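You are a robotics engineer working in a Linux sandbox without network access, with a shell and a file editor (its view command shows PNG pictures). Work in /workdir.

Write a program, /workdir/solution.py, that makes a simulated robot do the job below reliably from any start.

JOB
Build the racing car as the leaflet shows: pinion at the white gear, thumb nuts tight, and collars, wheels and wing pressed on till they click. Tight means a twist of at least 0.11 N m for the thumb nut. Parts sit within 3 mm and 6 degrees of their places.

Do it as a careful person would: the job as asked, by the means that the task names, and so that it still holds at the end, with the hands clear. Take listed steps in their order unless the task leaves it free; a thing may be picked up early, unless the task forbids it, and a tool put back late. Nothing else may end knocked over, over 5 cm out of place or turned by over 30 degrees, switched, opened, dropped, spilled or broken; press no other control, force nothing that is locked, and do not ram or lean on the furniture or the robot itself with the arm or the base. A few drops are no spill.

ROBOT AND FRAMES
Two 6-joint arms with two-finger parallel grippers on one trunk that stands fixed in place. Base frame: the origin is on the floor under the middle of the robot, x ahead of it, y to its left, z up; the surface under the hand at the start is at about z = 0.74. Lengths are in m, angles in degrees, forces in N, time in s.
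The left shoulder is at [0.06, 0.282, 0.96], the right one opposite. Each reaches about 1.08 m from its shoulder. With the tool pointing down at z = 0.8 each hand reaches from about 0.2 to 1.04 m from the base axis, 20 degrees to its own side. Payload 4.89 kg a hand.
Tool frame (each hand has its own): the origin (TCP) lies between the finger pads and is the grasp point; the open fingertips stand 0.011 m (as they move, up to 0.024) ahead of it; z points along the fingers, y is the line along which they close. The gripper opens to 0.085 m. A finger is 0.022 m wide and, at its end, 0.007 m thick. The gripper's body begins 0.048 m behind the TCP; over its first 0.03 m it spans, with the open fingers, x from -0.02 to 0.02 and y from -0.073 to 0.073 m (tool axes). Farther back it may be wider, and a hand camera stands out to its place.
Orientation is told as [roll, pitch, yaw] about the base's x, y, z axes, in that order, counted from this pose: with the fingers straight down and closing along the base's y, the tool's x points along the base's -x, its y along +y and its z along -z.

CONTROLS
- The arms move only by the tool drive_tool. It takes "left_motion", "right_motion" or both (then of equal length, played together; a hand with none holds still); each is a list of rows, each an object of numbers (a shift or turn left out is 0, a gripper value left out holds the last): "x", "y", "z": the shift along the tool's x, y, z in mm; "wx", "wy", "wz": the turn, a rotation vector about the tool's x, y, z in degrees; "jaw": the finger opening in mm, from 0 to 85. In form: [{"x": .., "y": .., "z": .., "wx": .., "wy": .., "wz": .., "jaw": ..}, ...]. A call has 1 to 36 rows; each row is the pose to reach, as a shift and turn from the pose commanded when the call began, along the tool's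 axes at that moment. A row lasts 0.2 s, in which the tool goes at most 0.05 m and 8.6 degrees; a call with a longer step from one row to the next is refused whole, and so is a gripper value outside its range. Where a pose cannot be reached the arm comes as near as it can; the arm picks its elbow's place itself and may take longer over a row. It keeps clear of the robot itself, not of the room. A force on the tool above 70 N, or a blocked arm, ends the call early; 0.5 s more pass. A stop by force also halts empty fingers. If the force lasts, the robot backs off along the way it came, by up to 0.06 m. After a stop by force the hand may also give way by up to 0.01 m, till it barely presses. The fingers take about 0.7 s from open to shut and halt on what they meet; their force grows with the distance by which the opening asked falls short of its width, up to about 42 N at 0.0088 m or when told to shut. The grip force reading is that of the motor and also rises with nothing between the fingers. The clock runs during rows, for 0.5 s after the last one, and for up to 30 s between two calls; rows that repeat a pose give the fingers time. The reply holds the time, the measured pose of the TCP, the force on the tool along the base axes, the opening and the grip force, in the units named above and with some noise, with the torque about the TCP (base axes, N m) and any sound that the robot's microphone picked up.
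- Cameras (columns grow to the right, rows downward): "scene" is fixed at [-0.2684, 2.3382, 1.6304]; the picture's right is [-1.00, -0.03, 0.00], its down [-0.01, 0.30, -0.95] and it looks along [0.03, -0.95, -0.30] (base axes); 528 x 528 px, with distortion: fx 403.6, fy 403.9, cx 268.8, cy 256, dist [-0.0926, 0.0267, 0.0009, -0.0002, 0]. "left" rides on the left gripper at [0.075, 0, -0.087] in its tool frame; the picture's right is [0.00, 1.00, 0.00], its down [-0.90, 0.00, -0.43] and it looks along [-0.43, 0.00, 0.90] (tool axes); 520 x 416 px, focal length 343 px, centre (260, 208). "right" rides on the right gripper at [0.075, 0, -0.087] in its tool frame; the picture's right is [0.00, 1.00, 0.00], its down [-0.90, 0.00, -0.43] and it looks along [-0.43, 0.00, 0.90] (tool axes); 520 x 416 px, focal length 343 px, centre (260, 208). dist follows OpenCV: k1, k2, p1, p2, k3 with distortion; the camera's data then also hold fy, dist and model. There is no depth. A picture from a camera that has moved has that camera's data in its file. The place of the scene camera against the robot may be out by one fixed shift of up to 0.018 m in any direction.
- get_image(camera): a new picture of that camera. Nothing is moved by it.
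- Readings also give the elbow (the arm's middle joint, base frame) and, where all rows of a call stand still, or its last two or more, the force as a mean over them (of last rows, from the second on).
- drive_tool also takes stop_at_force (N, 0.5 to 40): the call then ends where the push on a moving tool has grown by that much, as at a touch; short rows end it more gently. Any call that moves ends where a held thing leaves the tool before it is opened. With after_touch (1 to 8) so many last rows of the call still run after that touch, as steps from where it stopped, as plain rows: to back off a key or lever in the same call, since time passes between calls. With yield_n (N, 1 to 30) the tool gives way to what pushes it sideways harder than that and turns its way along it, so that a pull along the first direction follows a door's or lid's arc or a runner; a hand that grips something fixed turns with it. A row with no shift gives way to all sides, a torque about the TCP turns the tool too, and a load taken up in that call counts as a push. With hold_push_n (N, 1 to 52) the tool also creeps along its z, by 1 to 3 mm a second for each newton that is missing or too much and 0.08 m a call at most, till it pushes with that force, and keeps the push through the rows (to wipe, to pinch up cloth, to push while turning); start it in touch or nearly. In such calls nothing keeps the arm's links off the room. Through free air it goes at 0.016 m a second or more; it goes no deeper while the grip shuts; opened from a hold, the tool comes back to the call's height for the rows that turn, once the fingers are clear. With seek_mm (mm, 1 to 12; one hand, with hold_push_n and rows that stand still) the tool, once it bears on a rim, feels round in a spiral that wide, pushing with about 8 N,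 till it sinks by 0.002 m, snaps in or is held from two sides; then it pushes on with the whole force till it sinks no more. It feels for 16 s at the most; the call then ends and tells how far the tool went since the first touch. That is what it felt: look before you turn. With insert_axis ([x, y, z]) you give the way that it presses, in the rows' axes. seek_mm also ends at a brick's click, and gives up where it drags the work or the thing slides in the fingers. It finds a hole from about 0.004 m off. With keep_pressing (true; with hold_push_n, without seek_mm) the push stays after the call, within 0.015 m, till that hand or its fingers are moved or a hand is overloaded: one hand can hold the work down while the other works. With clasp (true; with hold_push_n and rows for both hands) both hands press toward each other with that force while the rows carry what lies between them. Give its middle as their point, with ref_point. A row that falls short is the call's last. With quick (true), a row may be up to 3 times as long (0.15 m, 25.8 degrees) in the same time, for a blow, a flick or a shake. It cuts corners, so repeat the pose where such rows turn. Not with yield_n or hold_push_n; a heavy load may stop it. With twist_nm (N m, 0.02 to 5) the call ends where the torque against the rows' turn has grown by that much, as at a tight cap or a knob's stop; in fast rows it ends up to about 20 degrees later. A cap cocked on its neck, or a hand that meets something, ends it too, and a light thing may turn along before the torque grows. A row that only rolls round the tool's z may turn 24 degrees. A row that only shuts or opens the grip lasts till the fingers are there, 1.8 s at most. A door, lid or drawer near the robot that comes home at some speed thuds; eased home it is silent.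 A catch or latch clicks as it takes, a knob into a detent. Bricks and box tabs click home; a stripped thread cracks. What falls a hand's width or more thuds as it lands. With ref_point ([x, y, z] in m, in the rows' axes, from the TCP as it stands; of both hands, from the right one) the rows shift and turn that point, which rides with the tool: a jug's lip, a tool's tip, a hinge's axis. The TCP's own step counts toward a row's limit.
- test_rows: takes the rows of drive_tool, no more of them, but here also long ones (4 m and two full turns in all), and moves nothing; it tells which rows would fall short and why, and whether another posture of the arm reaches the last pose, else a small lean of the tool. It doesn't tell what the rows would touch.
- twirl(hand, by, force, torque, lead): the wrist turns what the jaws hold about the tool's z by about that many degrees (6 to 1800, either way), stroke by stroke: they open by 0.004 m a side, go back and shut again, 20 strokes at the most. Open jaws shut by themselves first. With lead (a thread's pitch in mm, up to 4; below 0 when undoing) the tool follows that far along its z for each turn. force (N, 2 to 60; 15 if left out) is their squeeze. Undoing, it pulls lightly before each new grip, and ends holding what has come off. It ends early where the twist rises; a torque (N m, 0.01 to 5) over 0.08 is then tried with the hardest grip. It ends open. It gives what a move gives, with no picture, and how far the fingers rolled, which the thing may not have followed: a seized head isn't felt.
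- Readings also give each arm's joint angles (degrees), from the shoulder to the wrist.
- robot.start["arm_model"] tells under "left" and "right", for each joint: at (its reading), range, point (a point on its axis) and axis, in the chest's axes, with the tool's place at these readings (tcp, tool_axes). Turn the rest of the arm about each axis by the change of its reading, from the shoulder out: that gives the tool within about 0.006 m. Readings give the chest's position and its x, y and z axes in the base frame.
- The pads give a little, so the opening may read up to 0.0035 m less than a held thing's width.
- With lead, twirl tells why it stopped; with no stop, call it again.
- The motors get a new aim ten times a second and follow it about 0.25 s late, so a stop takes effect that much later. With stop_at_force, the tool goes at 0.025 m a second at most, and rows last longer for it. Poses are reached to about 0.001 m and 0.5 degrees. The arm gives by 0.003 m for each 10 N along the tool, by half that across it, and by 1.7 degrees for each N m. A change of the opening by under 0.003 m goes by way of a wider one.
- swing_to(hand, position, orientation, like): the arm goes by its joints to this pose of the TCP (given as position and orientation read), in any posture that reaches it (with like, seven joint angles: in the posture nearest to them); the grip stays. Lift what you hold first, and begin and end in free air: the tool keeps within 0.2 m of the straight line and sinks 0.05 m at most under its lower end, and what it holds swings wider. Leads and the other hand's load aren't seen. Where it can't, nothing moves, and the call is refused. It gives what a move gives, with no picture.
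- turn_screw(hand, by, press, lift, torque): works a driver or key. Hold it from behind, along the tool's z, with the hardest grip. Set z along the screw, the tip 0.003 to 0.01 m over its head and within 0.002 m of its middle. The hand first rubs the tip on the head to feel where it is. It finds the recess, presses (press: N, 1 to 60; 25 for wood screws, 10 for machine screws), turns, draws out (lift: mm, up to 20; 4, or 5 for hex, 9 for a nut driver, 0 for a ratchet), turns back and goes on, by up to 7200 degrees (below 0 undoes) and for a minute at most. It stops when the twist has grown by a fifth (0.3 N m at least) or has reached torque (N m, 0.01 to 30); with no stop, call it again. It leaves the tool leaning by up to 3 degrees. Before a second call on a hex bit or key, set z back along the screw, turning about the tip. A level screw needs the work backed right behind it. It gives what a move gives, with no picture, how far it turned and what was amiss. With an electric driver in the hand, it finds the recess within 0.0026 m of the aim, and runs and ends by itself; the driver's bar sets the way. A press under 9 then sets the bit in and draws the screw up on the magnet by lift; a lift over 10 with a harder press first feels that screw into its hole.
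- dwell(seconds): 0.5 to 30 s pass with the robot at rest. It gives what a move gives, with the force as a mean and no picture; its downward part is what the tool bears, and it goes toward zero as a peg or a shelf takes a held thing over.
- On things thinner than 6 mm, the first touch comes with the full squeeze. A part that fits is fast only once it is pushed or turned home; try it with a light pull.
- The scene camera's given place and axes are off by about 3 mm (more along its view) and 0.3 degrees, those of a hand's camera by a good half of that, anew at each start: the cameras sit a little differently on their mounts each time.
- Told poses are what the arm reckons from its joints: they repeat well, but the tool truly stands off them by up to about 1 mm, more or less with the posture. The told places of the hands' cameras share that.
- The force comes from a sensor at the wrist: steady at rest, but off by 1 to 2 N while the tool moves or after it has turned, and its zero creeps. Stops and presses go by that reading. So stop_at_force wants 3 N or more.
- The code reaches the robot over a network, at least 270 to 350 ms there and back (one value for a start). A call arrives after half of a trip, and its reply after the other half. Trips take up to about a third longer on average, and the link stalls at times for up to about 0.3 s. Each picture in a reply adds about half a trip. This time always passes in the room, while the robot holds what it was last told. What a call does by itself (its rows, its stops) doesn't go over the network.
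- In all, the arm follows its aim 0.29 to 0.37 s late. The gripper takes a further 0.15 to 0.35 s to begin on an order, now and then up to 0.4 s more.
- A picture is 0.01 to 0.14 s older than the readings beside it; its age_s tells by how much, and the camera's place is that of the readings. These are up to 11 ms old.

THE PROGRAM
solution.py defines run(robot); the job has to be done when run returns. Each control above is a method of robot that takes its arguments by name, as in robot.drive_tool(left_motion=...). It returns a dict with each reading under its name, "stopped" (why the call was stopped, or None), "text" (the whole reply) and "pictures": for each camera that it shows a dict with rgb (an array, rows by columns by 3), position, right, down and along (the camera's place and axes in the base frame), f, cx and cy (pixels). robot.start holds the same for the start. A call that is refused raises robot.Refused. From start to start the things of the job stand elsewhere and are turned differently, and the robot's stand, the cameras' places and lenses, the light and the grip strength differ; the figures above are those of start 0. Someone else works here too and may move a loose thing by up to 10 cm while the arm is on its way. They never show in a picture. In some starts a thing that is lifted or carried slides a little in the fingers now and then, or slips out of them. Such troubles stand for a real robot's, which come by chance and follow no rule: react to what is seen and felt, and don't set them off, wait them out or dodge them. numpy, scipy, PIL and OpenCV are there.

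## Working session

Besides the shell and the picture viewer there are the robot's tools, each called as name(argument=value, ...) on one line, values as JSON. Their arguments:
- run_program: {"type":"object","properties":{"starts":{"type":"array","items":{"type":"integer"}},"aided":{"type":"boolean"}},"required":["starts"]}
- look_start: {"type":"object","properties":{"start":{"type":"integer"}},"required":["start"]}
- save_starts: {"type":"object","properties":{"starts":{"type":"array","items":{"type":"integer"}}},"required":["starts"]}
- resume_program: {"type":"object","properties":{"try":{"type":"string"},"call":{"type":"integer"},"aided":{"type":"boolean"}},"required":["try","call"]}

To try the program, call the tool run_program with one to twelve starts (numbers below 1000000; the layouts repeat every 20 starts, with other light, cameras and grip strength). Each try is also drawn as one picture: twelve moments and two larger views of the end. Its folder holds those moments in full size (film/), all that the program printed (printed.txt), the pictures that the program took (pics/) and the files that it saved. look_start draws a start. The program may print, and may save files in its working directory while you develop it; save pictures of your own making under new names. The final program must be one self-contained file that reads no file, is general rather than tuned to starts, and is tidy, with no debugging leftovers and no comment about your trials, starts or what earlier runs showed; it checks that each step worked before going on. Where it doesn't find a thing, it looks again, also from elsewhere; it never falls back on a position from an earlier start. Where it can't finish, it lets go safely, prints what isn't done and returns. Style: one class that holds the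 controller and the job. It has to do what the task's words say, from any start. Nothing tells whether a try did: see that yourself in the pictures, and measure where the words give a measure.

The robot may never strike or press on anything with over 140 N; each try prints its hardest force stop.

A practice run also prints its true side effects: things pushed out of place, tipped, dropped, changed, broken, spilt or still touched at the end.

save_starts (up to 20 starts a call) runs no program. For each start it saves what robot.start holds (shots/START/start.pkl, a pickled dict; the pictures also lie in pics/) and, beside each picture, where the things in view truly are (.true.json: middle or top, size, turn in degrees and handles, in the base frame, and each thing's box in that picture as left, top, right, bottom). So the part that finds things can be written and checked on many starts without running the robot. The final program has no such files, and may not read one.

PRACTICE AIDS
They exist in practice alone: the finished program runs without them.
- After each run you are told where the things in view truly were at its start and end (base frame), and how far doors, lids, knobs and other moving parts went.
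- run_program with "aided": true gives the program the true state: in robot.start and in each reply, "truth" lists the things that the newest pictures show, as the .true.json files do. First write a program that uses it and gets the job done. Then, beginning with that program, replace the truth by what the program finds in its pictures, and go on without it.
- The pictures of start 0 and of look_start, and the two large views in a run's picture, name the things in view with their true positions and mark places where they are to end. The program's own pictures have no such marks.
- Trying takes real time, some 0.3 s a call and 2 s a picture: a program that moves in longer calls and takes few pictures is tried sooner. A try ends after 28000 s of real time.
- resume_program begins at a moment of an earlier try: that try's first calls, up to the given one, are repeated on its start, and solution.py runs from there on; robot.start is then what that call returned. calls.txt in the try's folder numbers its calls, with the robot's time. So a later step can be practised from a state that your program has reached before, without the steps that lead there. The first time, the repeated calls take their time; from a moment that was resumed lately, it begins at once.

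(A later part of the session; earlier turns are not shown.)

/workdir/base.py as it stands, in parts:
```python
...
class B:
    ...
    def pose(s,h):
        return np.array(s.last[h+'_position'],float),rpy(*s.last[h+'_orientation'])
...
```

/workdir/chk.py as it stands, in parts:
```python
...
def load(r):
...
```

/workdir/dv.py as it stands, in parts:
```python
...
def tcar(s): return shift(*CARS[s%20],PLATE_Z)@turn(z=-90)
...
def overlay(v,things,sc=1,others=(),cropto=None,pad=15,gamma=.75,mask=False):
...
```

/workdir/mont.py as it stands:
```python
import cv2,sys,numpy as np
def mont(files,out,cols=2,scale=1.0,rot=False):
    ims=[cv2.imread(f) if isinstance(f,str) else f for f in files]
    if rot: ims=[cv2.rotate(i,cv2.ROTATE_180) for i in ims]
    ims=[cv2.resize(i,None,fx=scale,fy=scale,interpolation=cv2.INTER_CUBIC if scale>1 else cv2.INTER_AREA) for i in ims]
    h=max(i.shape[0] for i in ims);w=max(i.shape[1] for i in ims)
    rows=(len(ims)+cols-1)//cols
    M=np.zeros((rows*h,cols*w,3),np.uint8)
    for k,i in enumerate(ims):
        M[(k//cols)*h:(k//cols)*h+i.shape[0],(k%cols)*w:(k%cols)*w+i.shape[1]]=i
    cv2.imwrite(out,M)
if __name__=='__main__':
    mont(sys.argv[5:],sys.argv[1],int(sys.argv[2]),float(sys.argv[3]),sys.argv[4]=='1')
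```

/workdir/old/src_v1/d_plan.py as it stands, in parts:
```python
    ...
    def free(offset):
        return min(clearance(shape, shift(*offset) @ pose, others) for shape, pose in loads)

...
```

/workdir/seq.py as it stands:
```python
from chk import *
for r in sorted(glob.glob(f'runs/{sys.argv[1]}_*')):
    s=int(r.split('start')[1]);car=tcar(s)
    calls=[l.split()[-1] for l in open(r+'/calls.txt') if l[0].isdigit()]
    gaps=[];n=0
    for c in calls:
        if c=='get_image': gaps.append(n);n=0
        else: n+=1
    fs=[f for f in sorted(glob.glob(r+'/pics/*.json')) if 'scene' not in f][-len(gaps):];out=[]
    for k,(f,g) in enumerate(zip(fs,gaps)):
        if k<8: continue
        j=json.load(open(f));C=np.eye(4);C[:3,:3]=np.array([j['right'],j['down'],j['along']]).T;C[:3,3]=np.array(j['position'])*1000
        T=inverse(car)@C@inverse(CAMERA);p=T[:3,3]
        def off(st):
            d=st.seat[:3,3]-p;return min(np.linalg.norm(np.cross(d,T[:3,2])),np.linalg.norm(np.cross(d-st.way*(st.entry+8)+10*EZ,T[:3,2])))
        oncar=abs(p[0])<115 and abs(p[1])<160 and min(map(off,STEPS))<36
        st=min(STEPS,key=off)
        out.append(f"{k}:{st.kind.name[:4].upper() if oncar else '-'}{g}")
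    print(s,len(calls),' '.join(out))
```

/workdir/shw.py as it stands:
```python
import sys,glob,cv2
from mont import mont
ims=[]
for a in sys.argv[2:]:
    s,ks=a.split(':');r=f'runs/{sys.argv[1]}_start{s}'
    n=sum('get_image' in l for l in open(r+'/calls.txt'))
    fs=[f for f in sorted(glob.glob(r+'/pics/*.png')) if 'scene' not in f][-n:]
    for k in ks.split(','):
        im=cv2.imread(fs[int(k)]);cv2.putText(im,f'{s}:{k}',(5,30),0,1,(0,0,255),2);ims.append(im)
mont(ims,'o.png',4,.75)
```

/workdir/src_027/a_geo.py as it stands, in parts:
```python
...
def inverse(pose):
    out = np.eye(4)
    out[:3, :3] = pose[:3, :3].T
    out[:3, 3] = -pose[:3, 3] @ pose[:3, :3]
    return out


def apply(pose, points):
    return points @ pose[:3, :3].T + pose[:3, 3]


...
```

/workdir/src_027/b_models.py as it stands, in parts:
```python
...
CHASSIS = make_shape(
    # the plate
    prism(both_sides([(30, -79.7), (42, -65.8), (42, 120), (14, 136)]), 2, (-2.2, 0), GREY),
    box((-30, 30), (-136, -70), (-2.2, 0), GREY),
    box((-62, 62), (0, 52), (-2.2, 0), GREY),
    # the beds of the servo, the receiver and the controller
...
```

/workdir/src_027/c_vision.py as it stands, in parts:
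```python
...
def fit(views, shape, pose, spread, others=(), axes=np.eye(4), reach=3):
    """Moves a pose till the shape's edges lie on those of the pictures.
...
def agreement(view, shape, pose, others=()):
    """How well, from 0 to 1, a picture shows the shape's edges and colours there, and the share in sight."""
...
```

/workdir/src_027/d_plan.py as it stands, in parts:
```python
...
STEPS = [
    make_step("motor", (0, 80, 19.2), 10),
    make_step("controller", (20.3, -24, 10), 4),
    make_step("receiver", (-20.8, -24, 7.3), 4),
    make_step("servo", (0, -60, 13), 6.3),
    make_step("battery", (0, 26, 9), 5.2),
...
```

View /workdir/o.png

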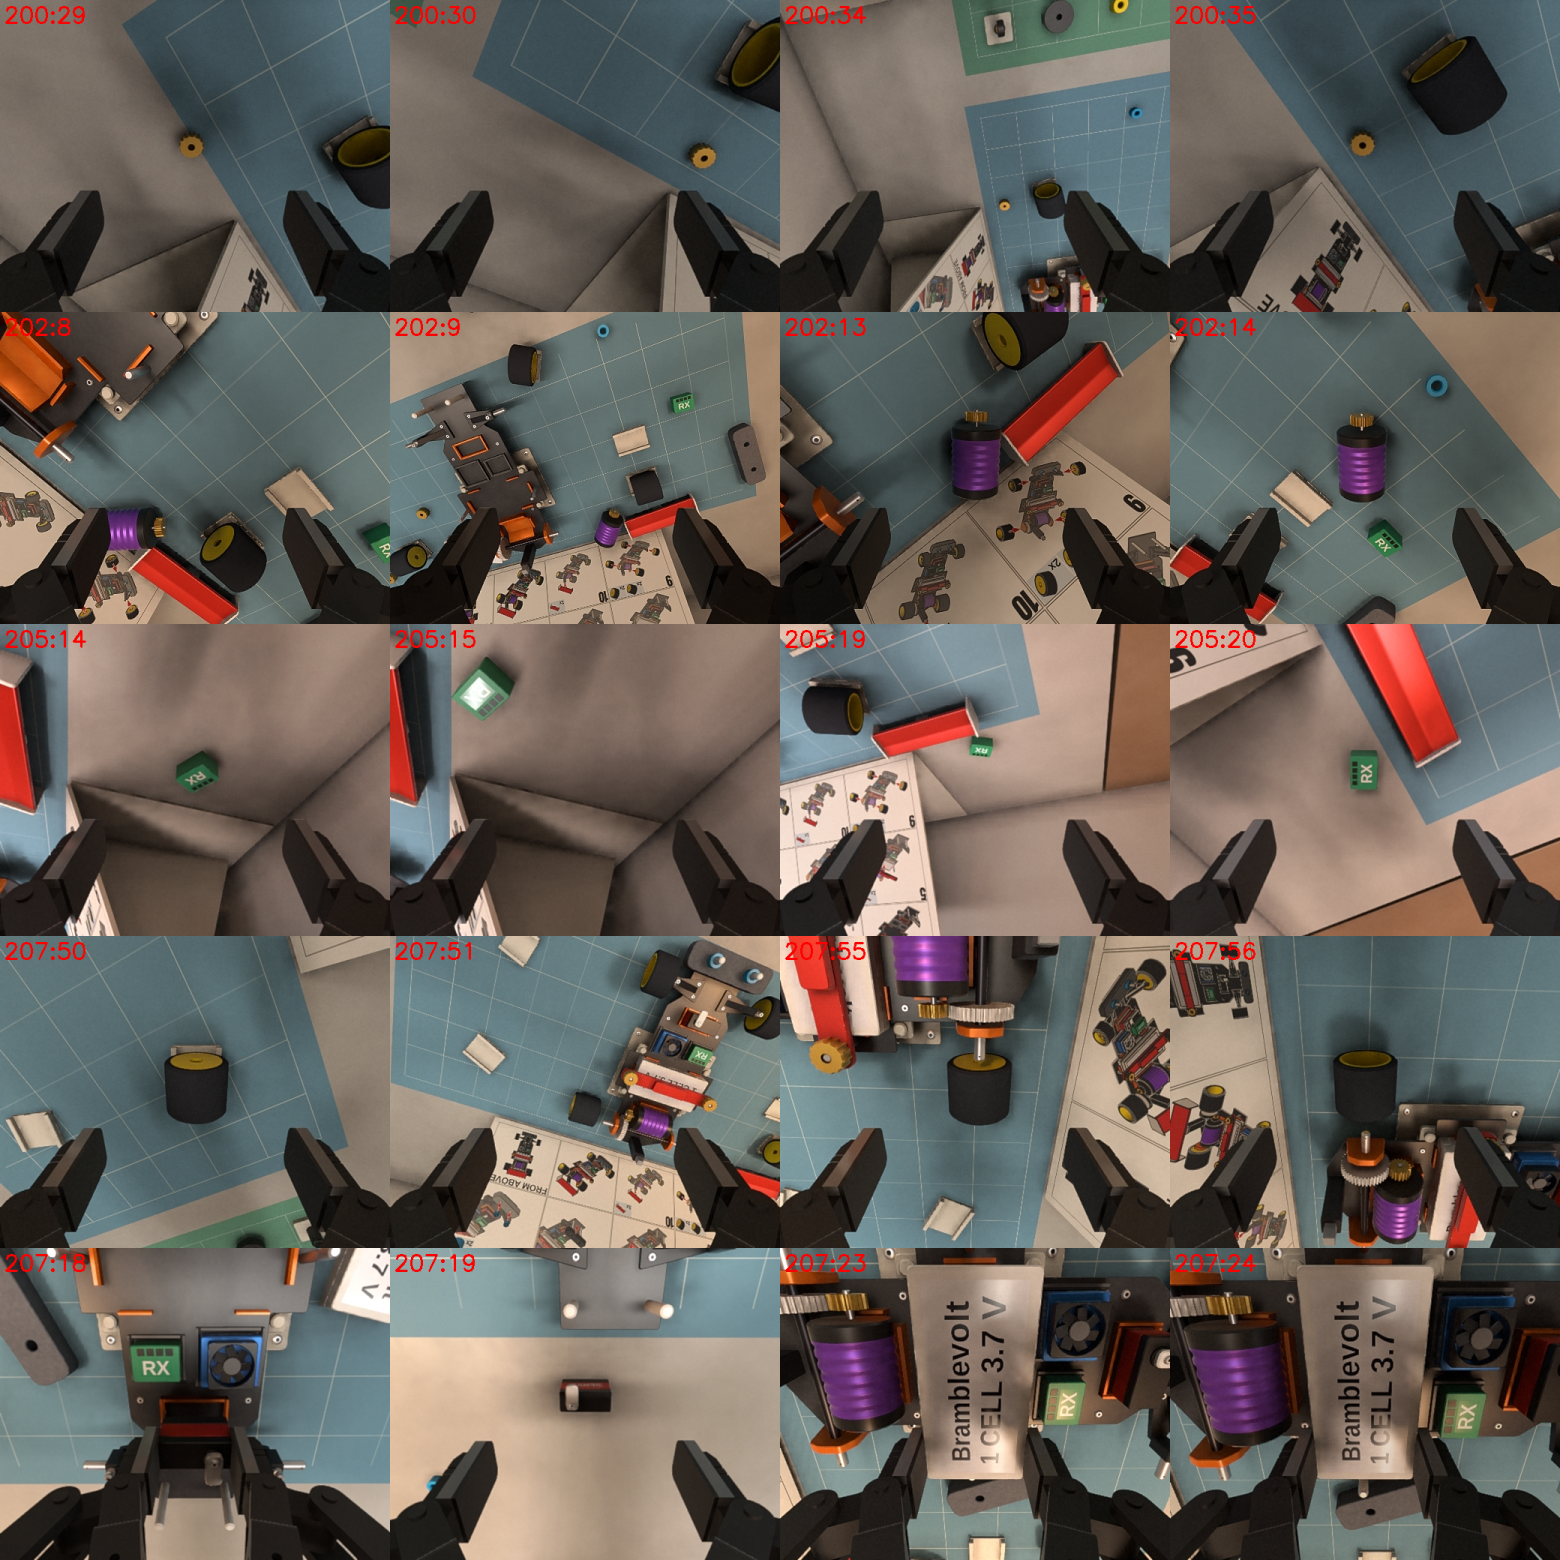

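run_program(starts=[210,211,212,213,214,215,216,217,218,219], aided=false)

```text
start 210: the program ran to its end; ended at 1148 s after 343 calls; force stops 0; side effects: none; picture: runs/028_start210/film.png
truly, at the start (base frame, m): electric motor middle [0.607, 0.329, 0.758], turned -77.0 degrees; steering servo middle [0.449, 0.106, 0.755], turned 167.0 degrees; speed controller middle [0.354, -0.198, 0.75], turned 143.0 degrees; flat battery middle [0.816, -0.418, 0.749], turned 101.0 degrees; battery brace middle [0.65, -0.402, 0.746], turned 54.0 degrees; foam bumper middle [0.751, 0.293, 0.748], turned 156.0 degrees; rear wing middle [0.722, 0.175, 0.753], turned -100.0 degrees; thumb nut middle [0.567, -0.221, 0.745], turned 58.0 degrees; narrow foam wheel middle [0.599, 0.071, 0.765], turned 157.0 degrees; wide foam wheel middle [0.678, 0.067, 0.765], turned 159.0 degrees; thumb nut middle [0.753, -0.224, 0.745], turned -87.0 degrees; post collar middle [0.503, -0.348, 0.744], turned 66.0 degrees; narrow foam wheel middle [0.512, -0.203, 0.765], turned -4.0 degrees; wide foam wheel middle [0.584, -0.165, 0.765], turned -21.0 degrees; chock middle [0.64, 0.165, 0.744], turned -90.0 degrees; chock middle [0.599, 0.071, 0.744], turned -113.0 degrees
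truly, at the end (base frame, m): electric motor middle [0.706, -0.046, 0.787], turned -90.0 degrees; speed controller middle [0.601, -0.061, 0.778], turned 90.0 degrees; flat battery middle [0.652, -0.04, 0.777], turned -90.0 degrees; battery brace middle [0.652, -0.04, 0.792], turned -90.0 degrees; foam bumper middle [0.504, -0.04, 0.775], turned 90.0 degrees; rear wing middle [0.755, -0.041, 0.823], turned -90.0 degrees; thumb nut middle [0.651, -0.095, 0.797], turned 14.0 degrees; narrow foam wheel middle [0.535, 0.03, 0.783], turned 180.0 degrees; wide foam wheel middle [0.731, 0.024, 0.783], turned 180.0 degrees; thumb nut middle [0.652, 0.015, 0.797], turned 150.0 degrees; narrow foam wheel middle [0.534, -0.109, 0.783], turned 0.0 degrees; wide foam wheel middle [0.73, -0.106, 0.783], turned 0.0 degrees; bump stop middle [0.6, -0.498, 0.746], turned -90.0 degrees; threaded collar middle [0.6, -0.56, 0.744], turned -90.0 degrees; shock body middle [0.624, -0.625, 0.762], turned -90.0 degrees; shock rest middle [0.61, -0.625, 0.752], turned -90.0 degrees
The car is built.

start 211: the program ran to its end; ended at 1095 s after 313 calls; force stops 0; side effects: none; picture: runs/028_start211/film.png
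truly, at the start (base frame, m): electric motor middle [0.716, 0.09, 0.758], turned -163.0 degrees; steering servo middle [0.732, 0.254, 0.755], turned -75.0 degrees; radio receiver middle [0.873, 0.272, 0.747], turned 28.0 degrees; speed controller middle [0.593, -0.154, 0.75], turned 8.0 degrees; flat battery middle [0.769, -0.138, 0.749], turned -110.0 degrees; battery brace middle [0.694, -0.386, 0.746], turned -24.0 degrees; foam bumper middle [0.607, 0.232, 0.748], turned -110.0 degrees; rear wing middle [0.8, 0.278, 0.753], turned 105.0 degrees; thumb nut middle [0.664, -0.298, 0.745], turned -25.0 degrees; post collar middle [0.668, 0.326, 0.744], turned -67.0 degrees; narrow foam wheel middle [0.624, 0.109, 0.765], turned 166.0 degrees; wide foam wheel middle [0.753, 0.169, 0.765], turned 179.0 degrees; thumb nut middle [0.848, -0.349, 0.745], turned -151.0 degrees; narrow foam wheel middle [0.576, -0.257, 0.765], turned -10.0 degrees; wide foam wheel middle [0.676, -0.192, 0.765], turned -4.0 degrees; chock middle [0.69, 0.165, 0.744], turned -90.0 degrees
truly, at the end (base frame, m): electric motor middle [0.756, -0.046, 0.787], turned -90.0 degrees; radio receiver middle [0.652, -0.019, 0.775], turned -91.0 degrees; speed controller middle [0.652, -0.06, 0.778], turned -91.0 degrees; flat battery middle [0.703, -0.04, 0.777], turned 89.0 degrees; battery brace middle [0.703, -0.04, 0.792], turned -91.0 degrees; foam bumper middle [0.554, -0.04, 0.775], turned 90.0 degrees; rear wing middle [0.805, -0.041, 0.823], turned -90.0 degrees; thumb nut middle [0.702, -0.095, 0.797], turned -132.0 degrees; narrow foam wheel middle [0.586, 0.03, 0.783], turned 180.0 degrees; wide foam wheel middle [0.781, 0.024, 0.783], turned 180.0 degrees; thumb nut middle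 [0.703, 0.015, 0.797], turned 95.0 degrees; narrow foam wheel middle [0.585, -0.109, 0.783], turned 0.0 degrees; wide foam wheel middle [0.78, -0.106, 0.783], turned 0.0 degrees; bump stop middle [0.65, -0.498, 0.746], turned -90.0 degrees; threaded collar middle [0.65, -0.56, 0.744], turned -90.0 degrees; chock middle [0.576, -0.256, 0.744], turned -100.0 degrees
The car is built.

start 212: the program ran to its end; ended at 1110 s after 317 calls; force stops 0; side effects: none; picture: runs/028_start212/film.png
truly, at the start (base frame, m): electric motor middle [0.68, 0.148, 0.758], turned -78.0 degrees; steering servo middle [0.857, 0.372, 0.755], turned 97.0 degrees; radio receiver middle [0.79, 0.301, 0.747], turned -13.0 degrees; speed controller middle [0.637, -0.253, 0.75], turned 72.0 degrees; flat battery middle [0.563, -0.025, 0.749], turned -91.0 degrees; battery brace middle [0.739, -0.162, 0.746], turned 92.0 degrees; foam bumper middle [0.506, 0.225, 0.748], turned 148.0 degrees; rear wing middle [0.863, 0.269, 0.753], turned -94.0 degrees; thumb nut middle [0.796, -0.199, 0.745], turned 38.0 degrees; post collar middle [0.612, 0.243, 0.744], turned -158.0 degrees; narrow foam wheel middle [0.669, 0.266, 0.765], turned -179.0 degrees; wide foam wheel middle [0.769, 0.122, 0.765], turned 148.0 degrees; thumb nut middle [0.877, -0.331, 0.745], turned -6.0 degrees; post collar middle [0.673, -0.392, 0.744], turned -15.0 degrees; narrow foam wheel middle [0.647, -0.102, 0.765], turned 13.0 degrees; wide foam wheel middle [0.829, -0.143, 0.765], turned 21.0 degrees
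truly, at the end (base frame, m): electric motor middle [0.806, 0.005, 0.787], turned -90.0 degrees; speed controller middle [0.702, -0.011, 0.778], turned 90.0 degrees; flat battery middle [0.752, 0.01, 0.777], turned 90.0 degrees; battery brace middle [0.752, 0.01, 0.792], turned 90.0 degrees; foam bumper middle [0.603, 0.009, 0.775], turned 90.0 degrees; rear wing middle [0.855, 0.01, 0.823], turned -90.0 degrees; thumb nut middle [0.752, -0.045, 0.797], turned -34.0 degrees; narrow foam wheel middle [0.635, 0.079, 0.783], turned -180.0 degrees; wide foam wheel middle [0.83, 0.075, 0.783], turned -180.0 degrees; thumb nut middle [0.752, 0.065, 0.797], turned -89.0 degrees; narrow foam wheel middle [0.635, -0.059, 0.783], turned 0.0 degrees; wide foam wheel middle [0.83, -0.055, 0.783], turned 0.0 degrees; bump stop middle [0.7, -0.448, 0.746], turned -90.0 degrees; threaded collar middle [0.7, -0.51, 0.744], turned -90.0 degrees; shock body middle [0.724, -0.575, 0.762], turned -90.0 degrees
The car is built.

start 213: the program ran to its end; ended at 1113 s after 324 calls; force stops 0; side effects: none; picture: runs/028_start213/film.png
truly, at the start (base frame, m): electric motor middle [0.414, 0.272, 0.758], turned -92.0 degrees; steering servo middle [0.605, 0.202, 0.755], turned -94.0 degrees; radio receiver middle [0.407, 0.346, 0.747], turned -66.0 degrees; speed controller middle [0.589, -0.057, 0.75], turned 106.0 degrees; flat battery middle [0.462, -0.237, 0.749], turned -156.0 degrees; battery brace middle [0.744, -0.02, 0.746], turned -89.0 degrees; foam bumper middle [0.626, 0.371, 0.748], turned -87.0 degrees; rear wing middle [0.767, 0.277, 0.753], turned -92.0 degrees; thumb nut middle [0.769, -0.238, 0.745], turned -54.0 degrees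; post collar middle [0.531, 0.32, 0.744], turned 63.0 degrees; narrow foam wheel middle [0.523, 0.266, 0.765], turned 141.0 degrees; wide foam wheel middle [0.719, 0.176, 0.765], turned 175.0 degrees; thumb nut middle [0.801, -0.185, 0.745], turned 85.0 degrees; post collar middle [0.649, -0.245, 0.744], turned -92.0 degrees; narrow foam wheel middle [0.521, -0.076, 0.765], turned -31.0 degrees; wide foam wheel middle [0.658, -0.145, 0.765], turned 10.0 degrees
truly, at the end (base frame, m): electric motor middle [0.705, 0.055, 0.787], turned -90.0 degrees; steering servo middle [0.563, 0.06, 0.783], turned -90.0 degrees; radio receiver middle [0.601, 0.081, 0.775], turned -90.0 degrees; speed controller middle [0.601, 0.04, 0.778], turned 90.0 degrees; flat battery middle [0.652, 0.06, 0.777], turned -90.0 degrees; battery brace middle [0.652, 0.059, 0.792], turned -90.0 degrees; foam bumper middle [0.504, 0.06, 0.775], turned 90.0 degrees; rear wing middle [0.754, 0.06, 0.823], turned -90.0 degrees; thumb nut middle [0.651, 0.115, 0.797], turned -111.0 degrees; narrow foam wheel middle [0.534, 0.129, 0.783], turned -180.0 degrees; wide foam wheel middle [0.73, 0.125, 0.783], turned -180.0 degrees; thumb nut middle [0.651, 0.005, 0.797], turned 17.0 degrees; narrow foam wheel middle [0.534, -0.009, 0.783], turned 0.0 degrees; wide foam wheel middle [0.73, -0.005, 0.783], turned 0.0 degrees; shock body middle [0.624, -0.525, 0.762], turned -90.0 degrees; threaded collar middle [0.6, -0.46, 0.744], turned -90.0 degrees
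The car is built.

start 214: the program ran to its end; ended at 1112 s after 317 calls; force stops 0; side effects: none; picture: runs/028_start214/film.png
truly, at the start (base frame, m): electric motor middle [0.443, 0.054, 0.758], turned 163.0 degrees; steering servo middle [0.671, 0.323, 0.755], turned 77.0 degrees; radio receiver middle [0.869, 0.258, 0.747], turned -142.0 degrees; speed controller middle [0.632, -0.155, 0.75], turned 65.0 degrees; flat battery middle [0.643, -0.24, 0.749], turned -84.0 degrees; battery brace middle [0.562, -0.425, 0.746], turned 88.0 degrees; foam bumper middle [0.601, 0.343, 0.748], turned -103.0 degrees; rear wing middle [0.758, 0.226, 0.753], turned -95.0 degrees; thumb nut middle [0.734, -0.297, 0.745], turned 101.0 degrees; post collar middle [0.587, 0.212, 0.744], turned 53.0 degrees; narrow foam wheel middle [0.442, 0.12, 0.765], turned 146.0 degrees; wide foam wheel middle [0.741, 0.067, 0.765], turned 178.0 degrees; thumb nut middle [0.847, -0.357, 0.745], turned -175.0 degrees; post collar middle [0.501, -0.206, 0.744], turned -99.0 degrees; narrow foam wheel middle [0.501, -0.254, 0.765], turned -17.0 degrees; wide foam wheel middle [0.724, -0.209, 0.765], turned 11.0 degrees
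truly, at the end (base frame, m): electric motor middle [0.705, -0.046, 0.787], turned -91.0 degrees; speed controller middle [0.601, -0.06, 0.778], turned -90.0 degrees; flat battery middle [0.651, -0.041, 0.777], turned 90.0 degrees; battery brace middle [0.652, -0.041, 0.792], turned -90.0 degrees; foam bumper middle [0.503, -0.039, 0.775], turned 90.0 degrees; rear wing middle [0.755, -0.041, 0.823], turned -90.0 degrees; thumb nut middle [0.651, -0.095, 0.797], turned 34.0 degrees; narrow foam wheel middle [0.535, 0.029, 0.783], turned 180.0 degrees; wide foam wheel middle [0.731, 0.024, 0.783], turned 180.0 degrees; thumb nut middle [0.652, 0.015, 0.797], turned 143.0 degrees; narrow foam wheel middle [0.534, -0.109, 0.783], turned 0.0 degrees; wide foam wheel middle [0.73, -0.106, 0.783], turned 0.0 degrees; bump stop middle [0.6, -0.498, 0.746], turned -90.0 degrees; threaded collar middle [0.6, -0.56, 0.744], turned -90.0 degrees; chock middle [0.501, -0.254, 0.744], turned -108.0 degrees; shock body middle [0.624, -0.625, 0.762], turned -90.0 degrees
The car is built.

start 215: the program ran to its end; ended at 1188 s after 356 calls; force stops 0; side effects: none; picture: runs/028_start215/film.png
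truly, at the start (base frame, m): electric motor middle [0.423, 0.168, 0.758], turned 176.0 degrees; steering servo middle [0.967, 0.409, 0.755], turned 75.0 degrees; radio receiver middle [0.57, 0.256, 0.747], turned 79.0 degrees; speed controller middle [0.524, 0.056, 0.75], turned 97.0 degrees; flat battery middle [0.463, -0.033, 0.749], turned 13.0 degrees; battery brace middle [0.892, -0.244, 0.746], turned -2.0 degrees; foam bumper middle [0.613, 0.123, 0.748], turned -120.0 degrees; rear wing middle [0.811, 0.3, 0.753], turned -98.0 degrees; thumb nut middle [0.744, -0.22, 0.745], turned 98.0 degrees; narrow foam wheel middle [0.626, 0.261, 0.765], turned 176.0 degrees; wide foam wheel middle [0.799, 0.199, 0.765], turned -164.0 degrees; thumb nut middle [0.86, -0.11, 0.745], turned -106.0 degrees; post collar middle [0.679, -0.096, 0.744], turned -110.0 degrees; narrow foam wheel middle [0.641, -0.167, 0.765], turned 32.0 degrees; wide foam wheel middle [0.781, -0.127, 0.765], turned 28.0 degrees; chock middle [0.626, 0.261, 0.744], turned -94.0 degrees
truly, at the end (base frame, m): electric motor middle [0.806, 0.054, 0.787], turned -91.0 degrees; steering servo middle [0.663, 0.06, 0.783], turned -91.0 degrees; speed controller middle [0.702, 0.04, 0.778], turned 89.0 degrees; flat battery middle [0.752, 0.06, 0.777], turned -91.0 degrees; battery brace middle [0.753, 0.06, 0.792], turned 89.0 degrees; foam bumper middle [0.604, 0.061, 0.775], turned -90.0 degrees; rear wing middle [0.855, 0.059, 0.823], turned -90.0 degrees; thumb nut middle [0.753, 0.115, 0.797], turned 40.0 degrees; narrow foam wheel middle [0.636, 0.13, 0.783], turned 179.0 degrees; wide foam wheel middle [0.831, 0.124, 0.783], turned 179.0 degrees; thumb nut middle [0.751, 0.005, 0.797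], turned 158.0 degrees; narrow foam wheel middle [0.634, -0.008, 0.783], turned -1.0 degrees; wide foam wheel middle [0.83, -0.006, 0.783], turned -1.0 degrees; shock body middle [0.724, -0.525, 0.762], turned -90.0 degrees; threaded collar middle [0.7, -0.46, 0.744], turned -90.0 degrees; chock middle [0.625, 0.261, 0.744], turned -94.0 degrees
The car is built.

start 216: the program ran to its end; ended at 1131 s after 310 calls; force stops 0; side effects: none; picture: runs/028_start216/film.png
truly, at the start (base frame, m): electric motor middle [0.714, 0.227, 0.758], turned -137.0 degrees; steering servo middle [0.618, 0.29, 0.755], turned 66.0 degrees; radio receiver middle [0.577, 0.046, 0.747], turned -69.0 degrees; speed controller middle [0.488, -0.28, 0.75], turned -9.0 degrees; flat battery middle [0.482, -0.091, 0.749], turned -146.0 degrees; battery brace middle [0.46, -0.416, 0.746], turned 160.0 degrees; foam bumper middle [0.464, 0.063, 0.748], turned -97.0 degrees; rear wing middle [0.773, 0.12, 0.753], turned -90.0 degrees; thumb nut middle [0.803, -0.359, 0.745], turned -91.0 degrees; post collar middle [0.511, 0.102, 0.744], turned 38.0 degrees; narrow foam wheel middle [0.577, 0.171, 0.765], turned 166.0 degrees; wide foam wheel middle [0.703, 0.106, 0.765], turned 152.0 degrees; thumb nut middle [0.75, -0.467, 0.745], turned -49.0 degrees; post collar middle [0.543, -0.325, 0.744], turned -119.0 degrees; narrow foam wheel middle [0.564, -0.255, 0.765], turned -7.0 degrees; wide foam wheel middle [0.68, -0.269, 0.765], turned -23.0 degrees
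truly, at the end (base frame, m): electric motor middle [0.706, -0.096, 0.787], turned -90.0 degrees; speed controller middle [0.602, -0.111, 0.778], turned -90.0 degrees; flat battery middle [0.652, -0.09, 0.777], turned 90.0 degrees; battery brace middle [0.652, -0.091, 0.792], turned -90.0 degrees; foam bumper middle [0.504, -0.09, 0.775], turned -90.0 degrees; rear wing middle [0.755, -0.091, 0.823], turned -90.0 degrees; thumb nut middle [0.652, -0.146, 0.797], turned -167.0 degrees; narrow foam wheel middle [0.535, -0.021, 0.783], turned 180.0 degrees; wide foam wheel middle [0.731, -0.026, 0.783], turned 180.0 degrees; thumb nut middle [0.652, -0.036, 0.797], turned -163.0 degrees; narrow foam wheel middle [0.535, -0.16, 0.783], turned 0.0 degrees; wide foam wheel middle [0.73, -0.155, 0.783], turned 0.0 degrees; bump stop middle [0.6, -0.548, 0.746], turned -90.0 degrees; threaded collar middle [0.6, -0.61, 0.744], turned -90.0 degrees; chock middle [0.565, -0.255, 0.744], turned -97.0 degrees; shock body middle [0.624, -0.675, 0.762], turned -90.0 degrees
The car is built.

start 217: the program ran to its end; ended at 1254 s after 383 calls; force stops 0; side effects: none; picture: runs/028_start217/film.png
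truly, at the start (base frame, m): electric motor middle [0.536, 0.189, 0.758], turned -56.0 degrees; steering servo middle [0.707, 0.443, 0.755], turned 2.0 degrees; radio receiver middle [0.556, 0.384, 0.747], turned -125.0 degrees; speed controller middle [0.373, 0.015, 0.75], turned -111.0 degrees; flat battery middle [0.69, -0.067, 0.749], turned -17.0 degrees; battery brace middle [0.616, -0.21, 0.746], turned 11.0 degrees; foam bumper middle [0.782, 0.384, 0.748], turned -19.0 degrees; rear wing middle [0.755, 0.228, 0.753], turned -84.0 degrees; thumb nut middle [0.606, -0.286, 0.745], turned 23.0 degrees; narrow foam wheel middle [0.569, 0.29, 0.765], turned -173.0 degrees; wide foam wheel middle [0.654, 0.18, 0.765], turned 175.0 degrees; thumb nut middle [0.776, -0.197, 0.745], turned 28.0 degrees; post collar middle [0.624, -0.339, 0.744], turned 107.0 degrees; narrow foam wheel middle [0.579, -0.137, 0.765], turned 1.0 degrees; wide foam wheel middle [0.694, -0.145, 0.765], turned 3.0 degrees; chock middle [0.64, 0.265, 0.744], turned -90.0 degrees
truly, at the end (base frame, m): electric motor middle [0.707, 0.055, 0.787], turned -90.0 degrees; speed controller middle [0.603, 0.04, 0.778], turned -90.0 degrees; flat battery middle [0.652, 0.06, 0.777], turned 90.0 degrees; battery brace middle [0.652, 0.059, 0.792], turned 90.0 degrees; foam bumper middle [0.505, 0.059, 0.775], turned -90.0 degrees; rear wing middle [0.755, 0.06, 0.823], turned -90.0 degrees; thumb nut middle [0.652, 0.115, 0.797], turned -53.0 degrees; narrow foam wheel middle [0.535, 0.128, 0.783], turned -180.0 degrees; wide foam wheel middle [0.73, 0.125, 0.783], turned -180.0 degrees; thumb nut middle [0.653, 0.005, 0.797], turned -31.0 degrees; narrow foam wheel middle [0.536, -0.01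, 0.783], turned 0.0 degrees; wide foam wheel middle [0.731, -0.005, 0.783], turned 0.0 degrees; shock body middle [0.624, -0.525, 0.762], turned -90.0 degrees; threaded collar middle [0.6, -0.46, 0.744], turned -90.0 degrees; bump stop middle [0.6, -0.398, 0.746], turned -90.0 degrees; shock rest middle [0.61, -0.525, 0.752], turned -90.0 degrees
The car is built.

start 218: the program ran to its end; ended at 1208 s after 353 calls; force stops 0; side effects: none; picture: runs/028_start218/film.png
truly, at the start (base frame, m): electric motor middle [0.575, 0.231, 0.758], turned -133.0 degrees; steering servo middle [0.652, 0.235, 0.755], turned 66.0 degrees; radio receiver middle [0.833, 0.261, 0.747], turned 132.0 degrees; speed controller middle [0.743, -0.147, 0.75], turned 144.0 degrees; flat battery middle [0.649, -0.353, 0.749], turned -58.0 degrees; battery brace middle [0.501, -0.23, 0.746], turned -116.0 degrees; foam bumper middle [0.743, 0.282, 0.748], turned -39.0 degrees; rear wing middle [0.801, 0.133, 0.753], turned -76.0 degrees; thumb nut middle [0.858, -0.395, 0.745], turned 7.0 degrees; narrow foam wheel middle [0.529, 0.066, 0.765], turned 174.0 degrees; wide foam wheel middle [0.636, 0.081, 0.765], turned -149.0 degrees; thumb nut middle [0.879, -0.298, 0.745], turned 166.0 degrees; post collar middle [0.582, -0.278, 0.744], turned 93.0 degrees; narrow foam wheel middle [0.632, -0.201, 0.765], turned -7.0 degrees; wide foam wheel middle [0.75, -0.262, 0.765], turned 6.0 degrees; chock middle [0.632, -0.201, 0.744], turned -97.0 degrees
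truly, at the end (base frame, m): electric motor middle [0.756, -0.046, 0.787], turned -90.0 degrees; steering servo middle [0.613, -0.041, 0.783], turned -90.0 degrees; radio receiver middle [0.652, -0.02, 0.775], turned -90.0 degrees; speed controller middle [0.652, -0.061, 0.778], turned -90.0 degrees; flat battery middle [0.702, -0.04, 0.777], turned -90.0 degrees; battery brace middle [0.702, -0.04, 0.792], turned 89.0 degrees; foam bumper middle [0.554, -0.041, 0.775], turned -90.0 degrees; rear wing middle [0.805, -0.041, 0.823], turned -90.0 degrees; thumb nut middle [0.702, 0.014, 0.797], turned -53.0 degrees; narrow foam wheel middle [0.585, 0.029, 0.783], turned 180.0 degrees; wide foam wheel middle [0.78, 0.024, 0.783], turned 180.0 degrees; thumb nut middle [0.702, -0.096, 0.797], turned 6.0 degrees; narrow foam wheel middle [0.585, -0.11, 0.783], turned 0.0 degrees; wide foam wheel middle [0.78, -0.105, 0.783], turned 0.0 degrees; bump stop middle [0.65, -0.498, 0.746], turned -90.0 degrees; threaded collar middle [0.65, -0.56, 0.744], turned -90.0 degrees
The car is built.

start 219: the program ran to its end; ended at 1225 s after 384 calls; force stops 0; side effects: none; picture: runs/028_start219/film.png
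truly, at the start (base frame, m): electric motor middle [0.481, 0.391, 0.758], turned 33.0 degrees; steering servo middle [0.47, 0.216, 0.755], turned 23.0 degrees; radio receiver middle [0.711, 0.171, 0.747], turned 53.0 degrees; speed controller middle [0.534, -0.095, 0.75], turned 51.0 degrees; flat battery middle [0.509, 0.063, 0.749], turned 51.0 degrees; battery brace middle [0.689, -0.051, 0.746], turned -177.0 degrees; foam bumper middle [0.582, 0.428, 0.748], turned -62.0 degrees; rear wing middle [0.804, 0.22, 0.753], turned -91.0 degrees; thumb nut middle [0.849, -0.24, 0.745], turned 169.0 degrees; narrow foam wheel middle [0.571, 0.272, 0.765], turned 159.0 degrees; wide foam wheel middle [0.752, 0.318, 0.765], turned 177.0 degrees; thumb nut middle [0.938, -0.205, 0.745], turned -71.0 degrees; post collar middle [0.597, -0.173, 0.744], turned -160.0 degrees; narrow foam wheel middle [0.661, -0.142, 0.765], turned -18.0 degrees; wide foam wheel middle [0.781, -0.139, 0.765], turned -27.0 degrees; chock middle [0.571, 0.272, 0.744], turned -111.0 degrees
truly, at the end (base frame, m): electric motor middle [0.756, 0.054, 0.787], turned -91.0 degrees; steering servo middle [0.613, 0.06, 0.783], turned -90.0 degrees; speed controller middle [0.651, 0.039, 0.778], turned 90.0 degrees; flat battery middle [0.702, 0.06, 0.777], turned -90.0 degrees; battery brace middle [0.702, 0.06, 0.792], turned 89.0 degrees; foam bumper middle [0.553, 0.061, 0.775], turned -90.0 degrees; rear wing middle [0.805, 0.059, 0.823], turned -90.0 degrees; thumb nut middle [0.701, 0.005, 0.797], turned 91.0 degrees; narrow foam wheel middle [0.585, 0.129, 0.783], turned 180.0 degrees; wide foam wheel middle [0.781, 0.124, 0.783], turned 180.0 degrees; thumb nut middle [0.702, 0.115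, 0.797], turned -171.0 degrees; narrow foam wheel middle [0.584, -0.009, 0.783], turned 0.0 degrees; wide foam wheel middle [0.78, -0.006, 0.783], turned 0.0 degrees; shock body middle [0.674, -0.525, 0.762], turned -90.0 degrees; threaded collar middle [0.65, -0.46, 0.744], turned -90.0 degrees; chock middle [0.57, 0.273, 0.744], turned -111.0 degrees
The car is built.
```

```bash
cd /workdir; python chk.py 028; python seq.py 028
```

```text
210 receiver 0.4mm 3.4deg s0.35 n4 | servo 0.6mm 0.5deg s0.36 n2 | bumper 1.1mm 0.6deg s0.40 n6 | collar 0.5mm 1.4deg s0.32 n6 | collar 1.1mm 1.0deg s0.44 n3
211 receiver 1.6mm 0.1deg s0.46 n5 | servo 0.8mm 0.4deg s0.48 n6 | bumper 0.4mm 0.3deg s0.52 n6 | collar 1.2mm 1.6deg s0.42 n5 | collar 0.4mm 1.0deg s0.59 n2
212 receiver 2.6mm 1.6deg s0.40 n4 | servo 1.0mm 0.7deg s0.36 n4 | bumper 1.5mm 1.7deg s0.55 n4 | collar 0.7mm 1.0deg s0.42 n5 | collar 1.2mm 0.5deg s0.50 n2
213 receiver 1.0mm 0.8deg s0.44 n3 | servo 0.2mm 0.3deg s0.36 n2 | bumper 0.5mm 0.2deg s0.47 n6 | collar 0.5mm 0.5deg s0.53 n4 | collar 1.6mm 1.2deg s0.29 n4
214 receiver 1.2mm 0.9deg s0.35 n3 | servo 2.9mm 1.7deg s0.35 n2 | bumper 0.8mm 0.4deg s0.50 n6 | collar 0.6mm 1.0deg s0.32 n5 | collar 0.3mm 0.8deg s0.45 n2
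215 receiver 0.4mm 3.6deg s0.32 n4 | servo 0.9mm 0.8deg s0.38 n2 | bumper 0.9mm 1.3deg s0.47 n6 | collar 1.2mm 0.5deg s0.66 n3 | collar 0.6mm 0.4deg s0.30 n4
216 receiver 0.1mm 1.6deg s0.22 n3 | servo 1.0mm 0.4deg s0.34 n2 | bumper 0.9mm 0.3deg s0.61 n6 | collar 1.1mm 1.2deg s0.56 n5 | collar 0.4mm 0.9deg s0.68 n2
217 receiver 0.5mm 0.6deg s0.58 n1 | servo 1.2mm 0.5deg s0.49 n1 | bumper 1.3mm 0.2deg s0.52 n4 | collar 1.0mm 2.5deg s0.44 n5 | collar 0.8mm 0.6deg s0.32 n2
218 receiver 1.7mm 1.8deg s0.30 n3 | servo 0.4mm 0.9deg s0.34 n2 | bumper 1.4mm 1.1deg s0.50 n5 | collar 0.8mm 1.4deg s0.31 n5 | collar 0.5mm 1.7deg s0.29 n4
219 receiver 1.4mm 1.4deg s0.36 n4 | servo 0.9mm 1.9deg s0.32 n3 | bumper 0.8mm 1.0deg s0.48 n6 | collar 0.6mm 0.7deg s0.15 n2 | collar 3.2mm 0.4deg s0.55 n2
210 343 8:-2 9:MOTO6 10:MOTO6 11:-2 12:CONT6 13:CONT6 14:-2 15:RECE6 16:RECE7 17:-1 18:SERV6 19:SERV6 20:-2 21:NUT6 22:NUT6 23:-1 24:BRAC6 25:BRAC6 26:-1 27:NUT6 28:NUT18 29:-1 30:-8 31:-1 32:-1 33:WIDE1 34:-1 35:WIDE1 36:NUT6 37:NUT18 38:-2 39:BUMP6 40:BUMP9 41:-1 42:COLL6 43:COLL6 44:-2 45:COLL6 46:COLL6 47:-1 48:NARR6 49:NARR12 50:-1 51:NARR6 52:NARR9 53:-1 54:WIDE6 55:WIDE9 56:-1 57:WIDE6 58:WIDE9 59:-2 60:WING6 61:WING6
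211 313 8:-2 9:MOTO6 10:MOTO6 11:NARR1 12:CONT6 13:CONT6 14:-2 15:RECE6 16:RECE6 17:-1 18:SERV6 19:SERV6 20:-2 21:NUT6 22:NUT6 23:-1 24:BATT6 25:BATT7 26:-1 27:NUT6 28:NUT16 29:-1 30:NUT6 31:NUT17 32:-2 33:BUMP6 34:BUMP6 35:-2 36:COLL6 37:COLL7 38:-2 39:COLL6 40:COLL6 41:-2 42:NARR6 43:NARR9 44:-1 45:NARR6 46:NARR7 47:-1 48:WIDE6 49:WIDE8 50:-2 51:WIDE6 52:WIDE7 53:-1 54:WING6 55:WING7
212 317 8:-2 9:MOTO6 10:MOTO6 11:-2 12:CONT6 13:CONT6 14:-2 15:RECE6 16:RECE6 17:-1 18:SERV6 19:SERV6 20:-2 21:NUT6 22:NUT6 23:-1 24:BATT6 25:BRAC8 26:-1 27:NUT6 28:NUT14 29:-1 30:NUT6 31:NUT16 32:-2 33:BUMP6 34:BUMP7 35:-1 36:COLL6 37:COLL7 38:-2 39:COLL6 40:COLL6 41:NARR1 42:NARR6 43:NARR9 44:-2 45:NARR6 46:NARR9 47:-2 48:-1 49:WIDE6 50:WIDE7 51:-2 52:WIDE6 53:WIDE8 54:-1 55:WING6 56:WING7
213 324 8:-2 9:MOTO6 10:MOTO6 11:-2 12:CONT6 13:CONT6 14:-2 15:RECE6 16:RECE6 17:-1 18:SERV6 19:SERV7 20:-2 21:NUT6 22:NUT6 23:WIDE2 24:BRAC6 25:BRAC6 26:-2 27:NUT6 28:NUT18 29:-1 30:NUT6 31:NUT18 32:-2 33:BUMP6 34:BUMP9 35:-1 36:COLL6 37:COLL8 38:-2 39:COLL6 40:COLL7 41:-2 42:NARR6 43:NARR8 44:-1 45:NARR6 46:NARR8 47:-2 48:WIDE6 49:WIDE7 50:WIDE2 51:WIDE6 52:WIDE8 53:-1 54:WING6 55:WING7
214 317 8:-2 9:MOTO6 10:MOTO6 11:-2 12:CONT6 13:CONT6 14:-2 15:RECE6 16:RECE6 17:-1 18:SERV6 19:SERV6 20:-2 21:NUT6 22:NUT6 23:-1 24:BATT6 25:BATT6 26:-1 27:NUT6 28:NUT12 29:-1 30:NUT6 31:NUT14 32:-2 33:BUMP6 34:BUMP7 35:BUMP5 36:-2 37:COLL6 38:COLL6 39:-2 40:COLL6 41:COLL7 42:-2 43:NARR6 44:NARR9 45:-2 46:NARR6 47:NARR8 48:-2 49:WIDE6 50:WIDE9 51:WIDE1 52:WIDE6 53:WIDE8 54:-2 55:WING6 56:WING6
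215 356 8:-2 9:MOTO6 10:MOTO6 11:-1 12:-8 13:-1 14:-2 15:-2 16:NARR1 17:-2 18:CONT6 19:CONT6 20:-2 21:RECE6 22:RECE7 23:-2 24:SERV6 25:SERV6 26:-1 27:NUT6 28:NUT6 29:-2 30:BRAC6 31:BRAC6 32:-1 33:NUT6 34:NUT16 35:-1 36:NUT6 37:NUT18 38:NARR2 39:-12 40:BUMP6 41:BUMP7 42:-2 43:COLL6 44:COLL6 45:-2 46:COLL6 47:COLL6 48:-2 49:NARR6 50:NARR9 51:-2 52:NARR6 53:NARR8 54:-2 55:WIDE6 56:WIDE9 57:-2 58:WIDE6 59:WIDE10 60:-1 61:WING6 62:WING6
216 310 8:-2 9:MOTO6 10:MOTO6 11:-2 12:CONT6 13:CONT6 14:-2 15:RECE6 16:RECE6 17:-1 18:SERV6 19:SERV6 20:-2 21:NUT6 22:NUT6 23:-1 24:BRAC6 25:BATT6 26:-1 27:NUT6 28:NUT18 29:-1 30:NUT6 31:NUT12 32:-1 33:BUMP6 34:BUMP6 35:-1 36:COLL6 37:COLL6 38:-1 39:COLL6 40:COLL6 41:-1 42:NARR6 43:NARR10 44:-1 45:NARR6 46:NARR9 47:-1 48:WIDE6 49:WIDE9 50:-1 51:WIDE6 52:WIDE9 53:-2 54:WING6 55:WING6
217 383 8:-2 9:MOTO6 10:MOTO6 11:-1 12:-10 13:-2 14:COLL2 15:-1 16:-1 17:CONT6 18:CONT6 19:-1 20:-10 21:NARR1 22:-1 23:-1 24:-1 25:RECE6 26:RECE6 27:-1 28:SERV6 29:SERV6 30:-2 31:NUT6 32:NUT6 33:-1 34:BATT6 35:BATT7 36:-1 37:NUT6 38:NUT17 39:-1 40:NUT6 41:NUT17 42:-2 43:-1 44:-1 45:-1 46:-1 47:-1 48:-12 49:BUMP6 50:BUMP6 51:-1 52:COLL6 53:COLL6 54:-2 55:COLL6 56:COLL6 57:-2 58:NARR6 59:NARR6 60:-1 61:NARR6 62:NARR9 63:-1 64:WIDE6 65:WIDE8 66:-1 67:WIDE6 68:WIDE8 69:-1 70:WING6 71:WING11 72:WING5
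218 353 8:-2 9:MOTO6 10:MOTO6 11:-2 12:-8 13:-1 14:CONT2 15:-2 16:BATT2 17:-2 18:CONT6 19:CONT6 20:-2 21:RECE6 22:RECE6 23:-1 24:SERV6 25:SERV6 26:-2 27:NUT6 28:NUT6 29:-1 30:BRAC6 31:BRAC6 32:-1 33:-12 34:NUT6 35:NUT16 36:-1 37:NUT6 38:NUT14 39:-2 40:BUMP6 41:BUMP6 42:-2 43:COLL6 44:COLL6 45:-2 46:COLL6 47:COLL7 48:-2 49:NARR6 50:NARR9 51:-1 52:NARR6 53:NARR11 54:-1 55:-1 56:WIDE6 57:WIDE8 58:-1 59:WIDE6 60:WIDE9 61:-2 62:WING6 63:WING6
219 384 8:-2 9:MOTO6 10:MOTO6 11:-2 12:CONT6 13:CONT6 14:-2 15:RECE6 16:RECE7 17:-1 18:SERV6 19:SERV6 20:-1 21:NUT6 22:NUT6 23:-1 24:-10 25:BUMP2 26:BATT1 27:-2 28:-2 29:BRAC6 30:BRAC6 31:-2 32:NUT6 33:NUT18 34:-1 35:-12 36:NUT6 37:NUT16 38:-2 39:BUMP6 40:BUMP6 41:-1 42:COLL6 43:COLL7 44:-2 45:COLL6 46:-8 47:COLL6 48:-7 49:COLL6 50:COLL7 51:-1 52:NARR6 53:NARR9 54:-1 55:NARR6 56:NARR9 57:-2 58:WIDE6 59:WIDE9 60:-2 61:WIDE6 62:WIDE8 63:-1 64:WING6 65:WING6
```

View /workdir/o.png

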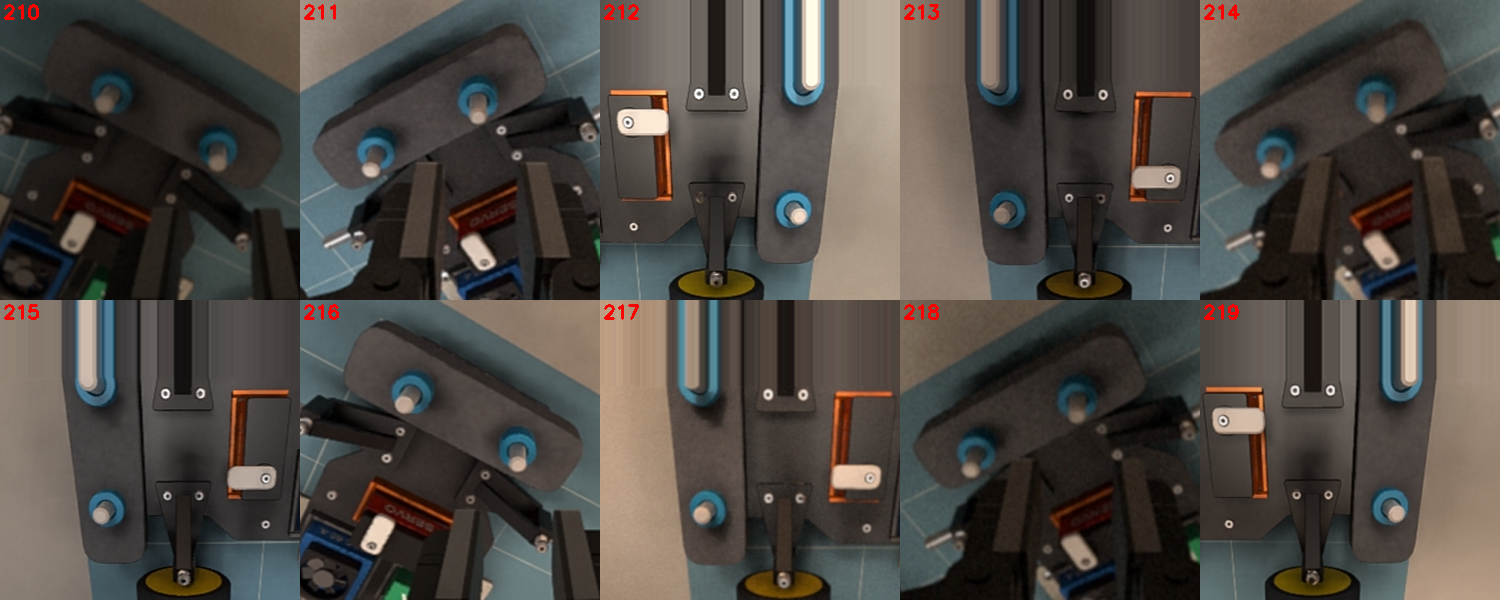

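```bash
cd /workdir; python shw.py 028 210:29,30 215:11,12 217:11,12,19,20,42,43 218:11,12 219:23,24,44,45,46,47,49,50; cp o.png o1.png
python - <<'EOF'
from chk import *
r='runs/028_start219';car=tcar(219);allv=load(r)[-66:]
th=[(CHASSIS,car)]+[(st.kind.shape,car@st.seat) for st in STEPS];ims=[]
for i in (9,10):
  st=STEPS[i];oth=th[:i+1]+th[i+2:];seat=car@st.seat;good=[]
  for k in range(50,66):
    v=allv[k];v.free[255:,120:400]=0
    c=fit([v],CHASSIS,car,(1,1,1,.1,.1,.1),th[1:]);v.pose=car@inverse(c)@v.pose
    a=agreement(v,st.kind.shape,seat,oth)
    if a[1]>.3:
        P=fit([v],st.kind.shape,seat,(.5,.5,3,1,1,0),oth,reach=4);print(i,k,np.round(a,2),(inverse(seat)@P)[:3,3],apply(inverse(car),v.pose[:3,3]).round());good.append(v)
        if i==10: ims.append(overlay(v,[(st.kind.shape,seat)],4,oth,(st.kind.shape,seat),25))
  P=fit(good,st.kind.shape,seat,(1,1,3,3,3,0),oth,reach=3);print('all',(inverse(seat)@P)[:3,3])
mont(ims,'o.png',5)
EOF
```

```text
9 50 [0.04 0.3 ] [-0.07  0.03 -1.5 ] [ -88. -160.  191.]
9 52 [0.08 0.79] [ 0.45  0.07 -0.19] [ 14. -92. 124.]
9 53 [0.14 0.86] [-0.08  0.01 -0.38] [ -3. -93. 181.]
9 56 [0.1  0.54] [ 0.07 -0.01  0.25] [  9. -89. 179.]
all [-0.02 -0.19 -1.31]
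10 50 [0.55 0.81] [-0.2   0.14 -0.92] [ -87. -160.  191.]
10 53 [0.11 0.62] [-0.02  0.    0.27] [ -3. -93. 181.]
10 55 [0.15 0.79] [-0.67  0.45 -1.32] [-13. -89. 124.]
10 56 [0.57 0.83] [ 0.37  0.22 -0.68] [  9. -89. 179.]
all [ 0.11  0.08 -1.38]
```

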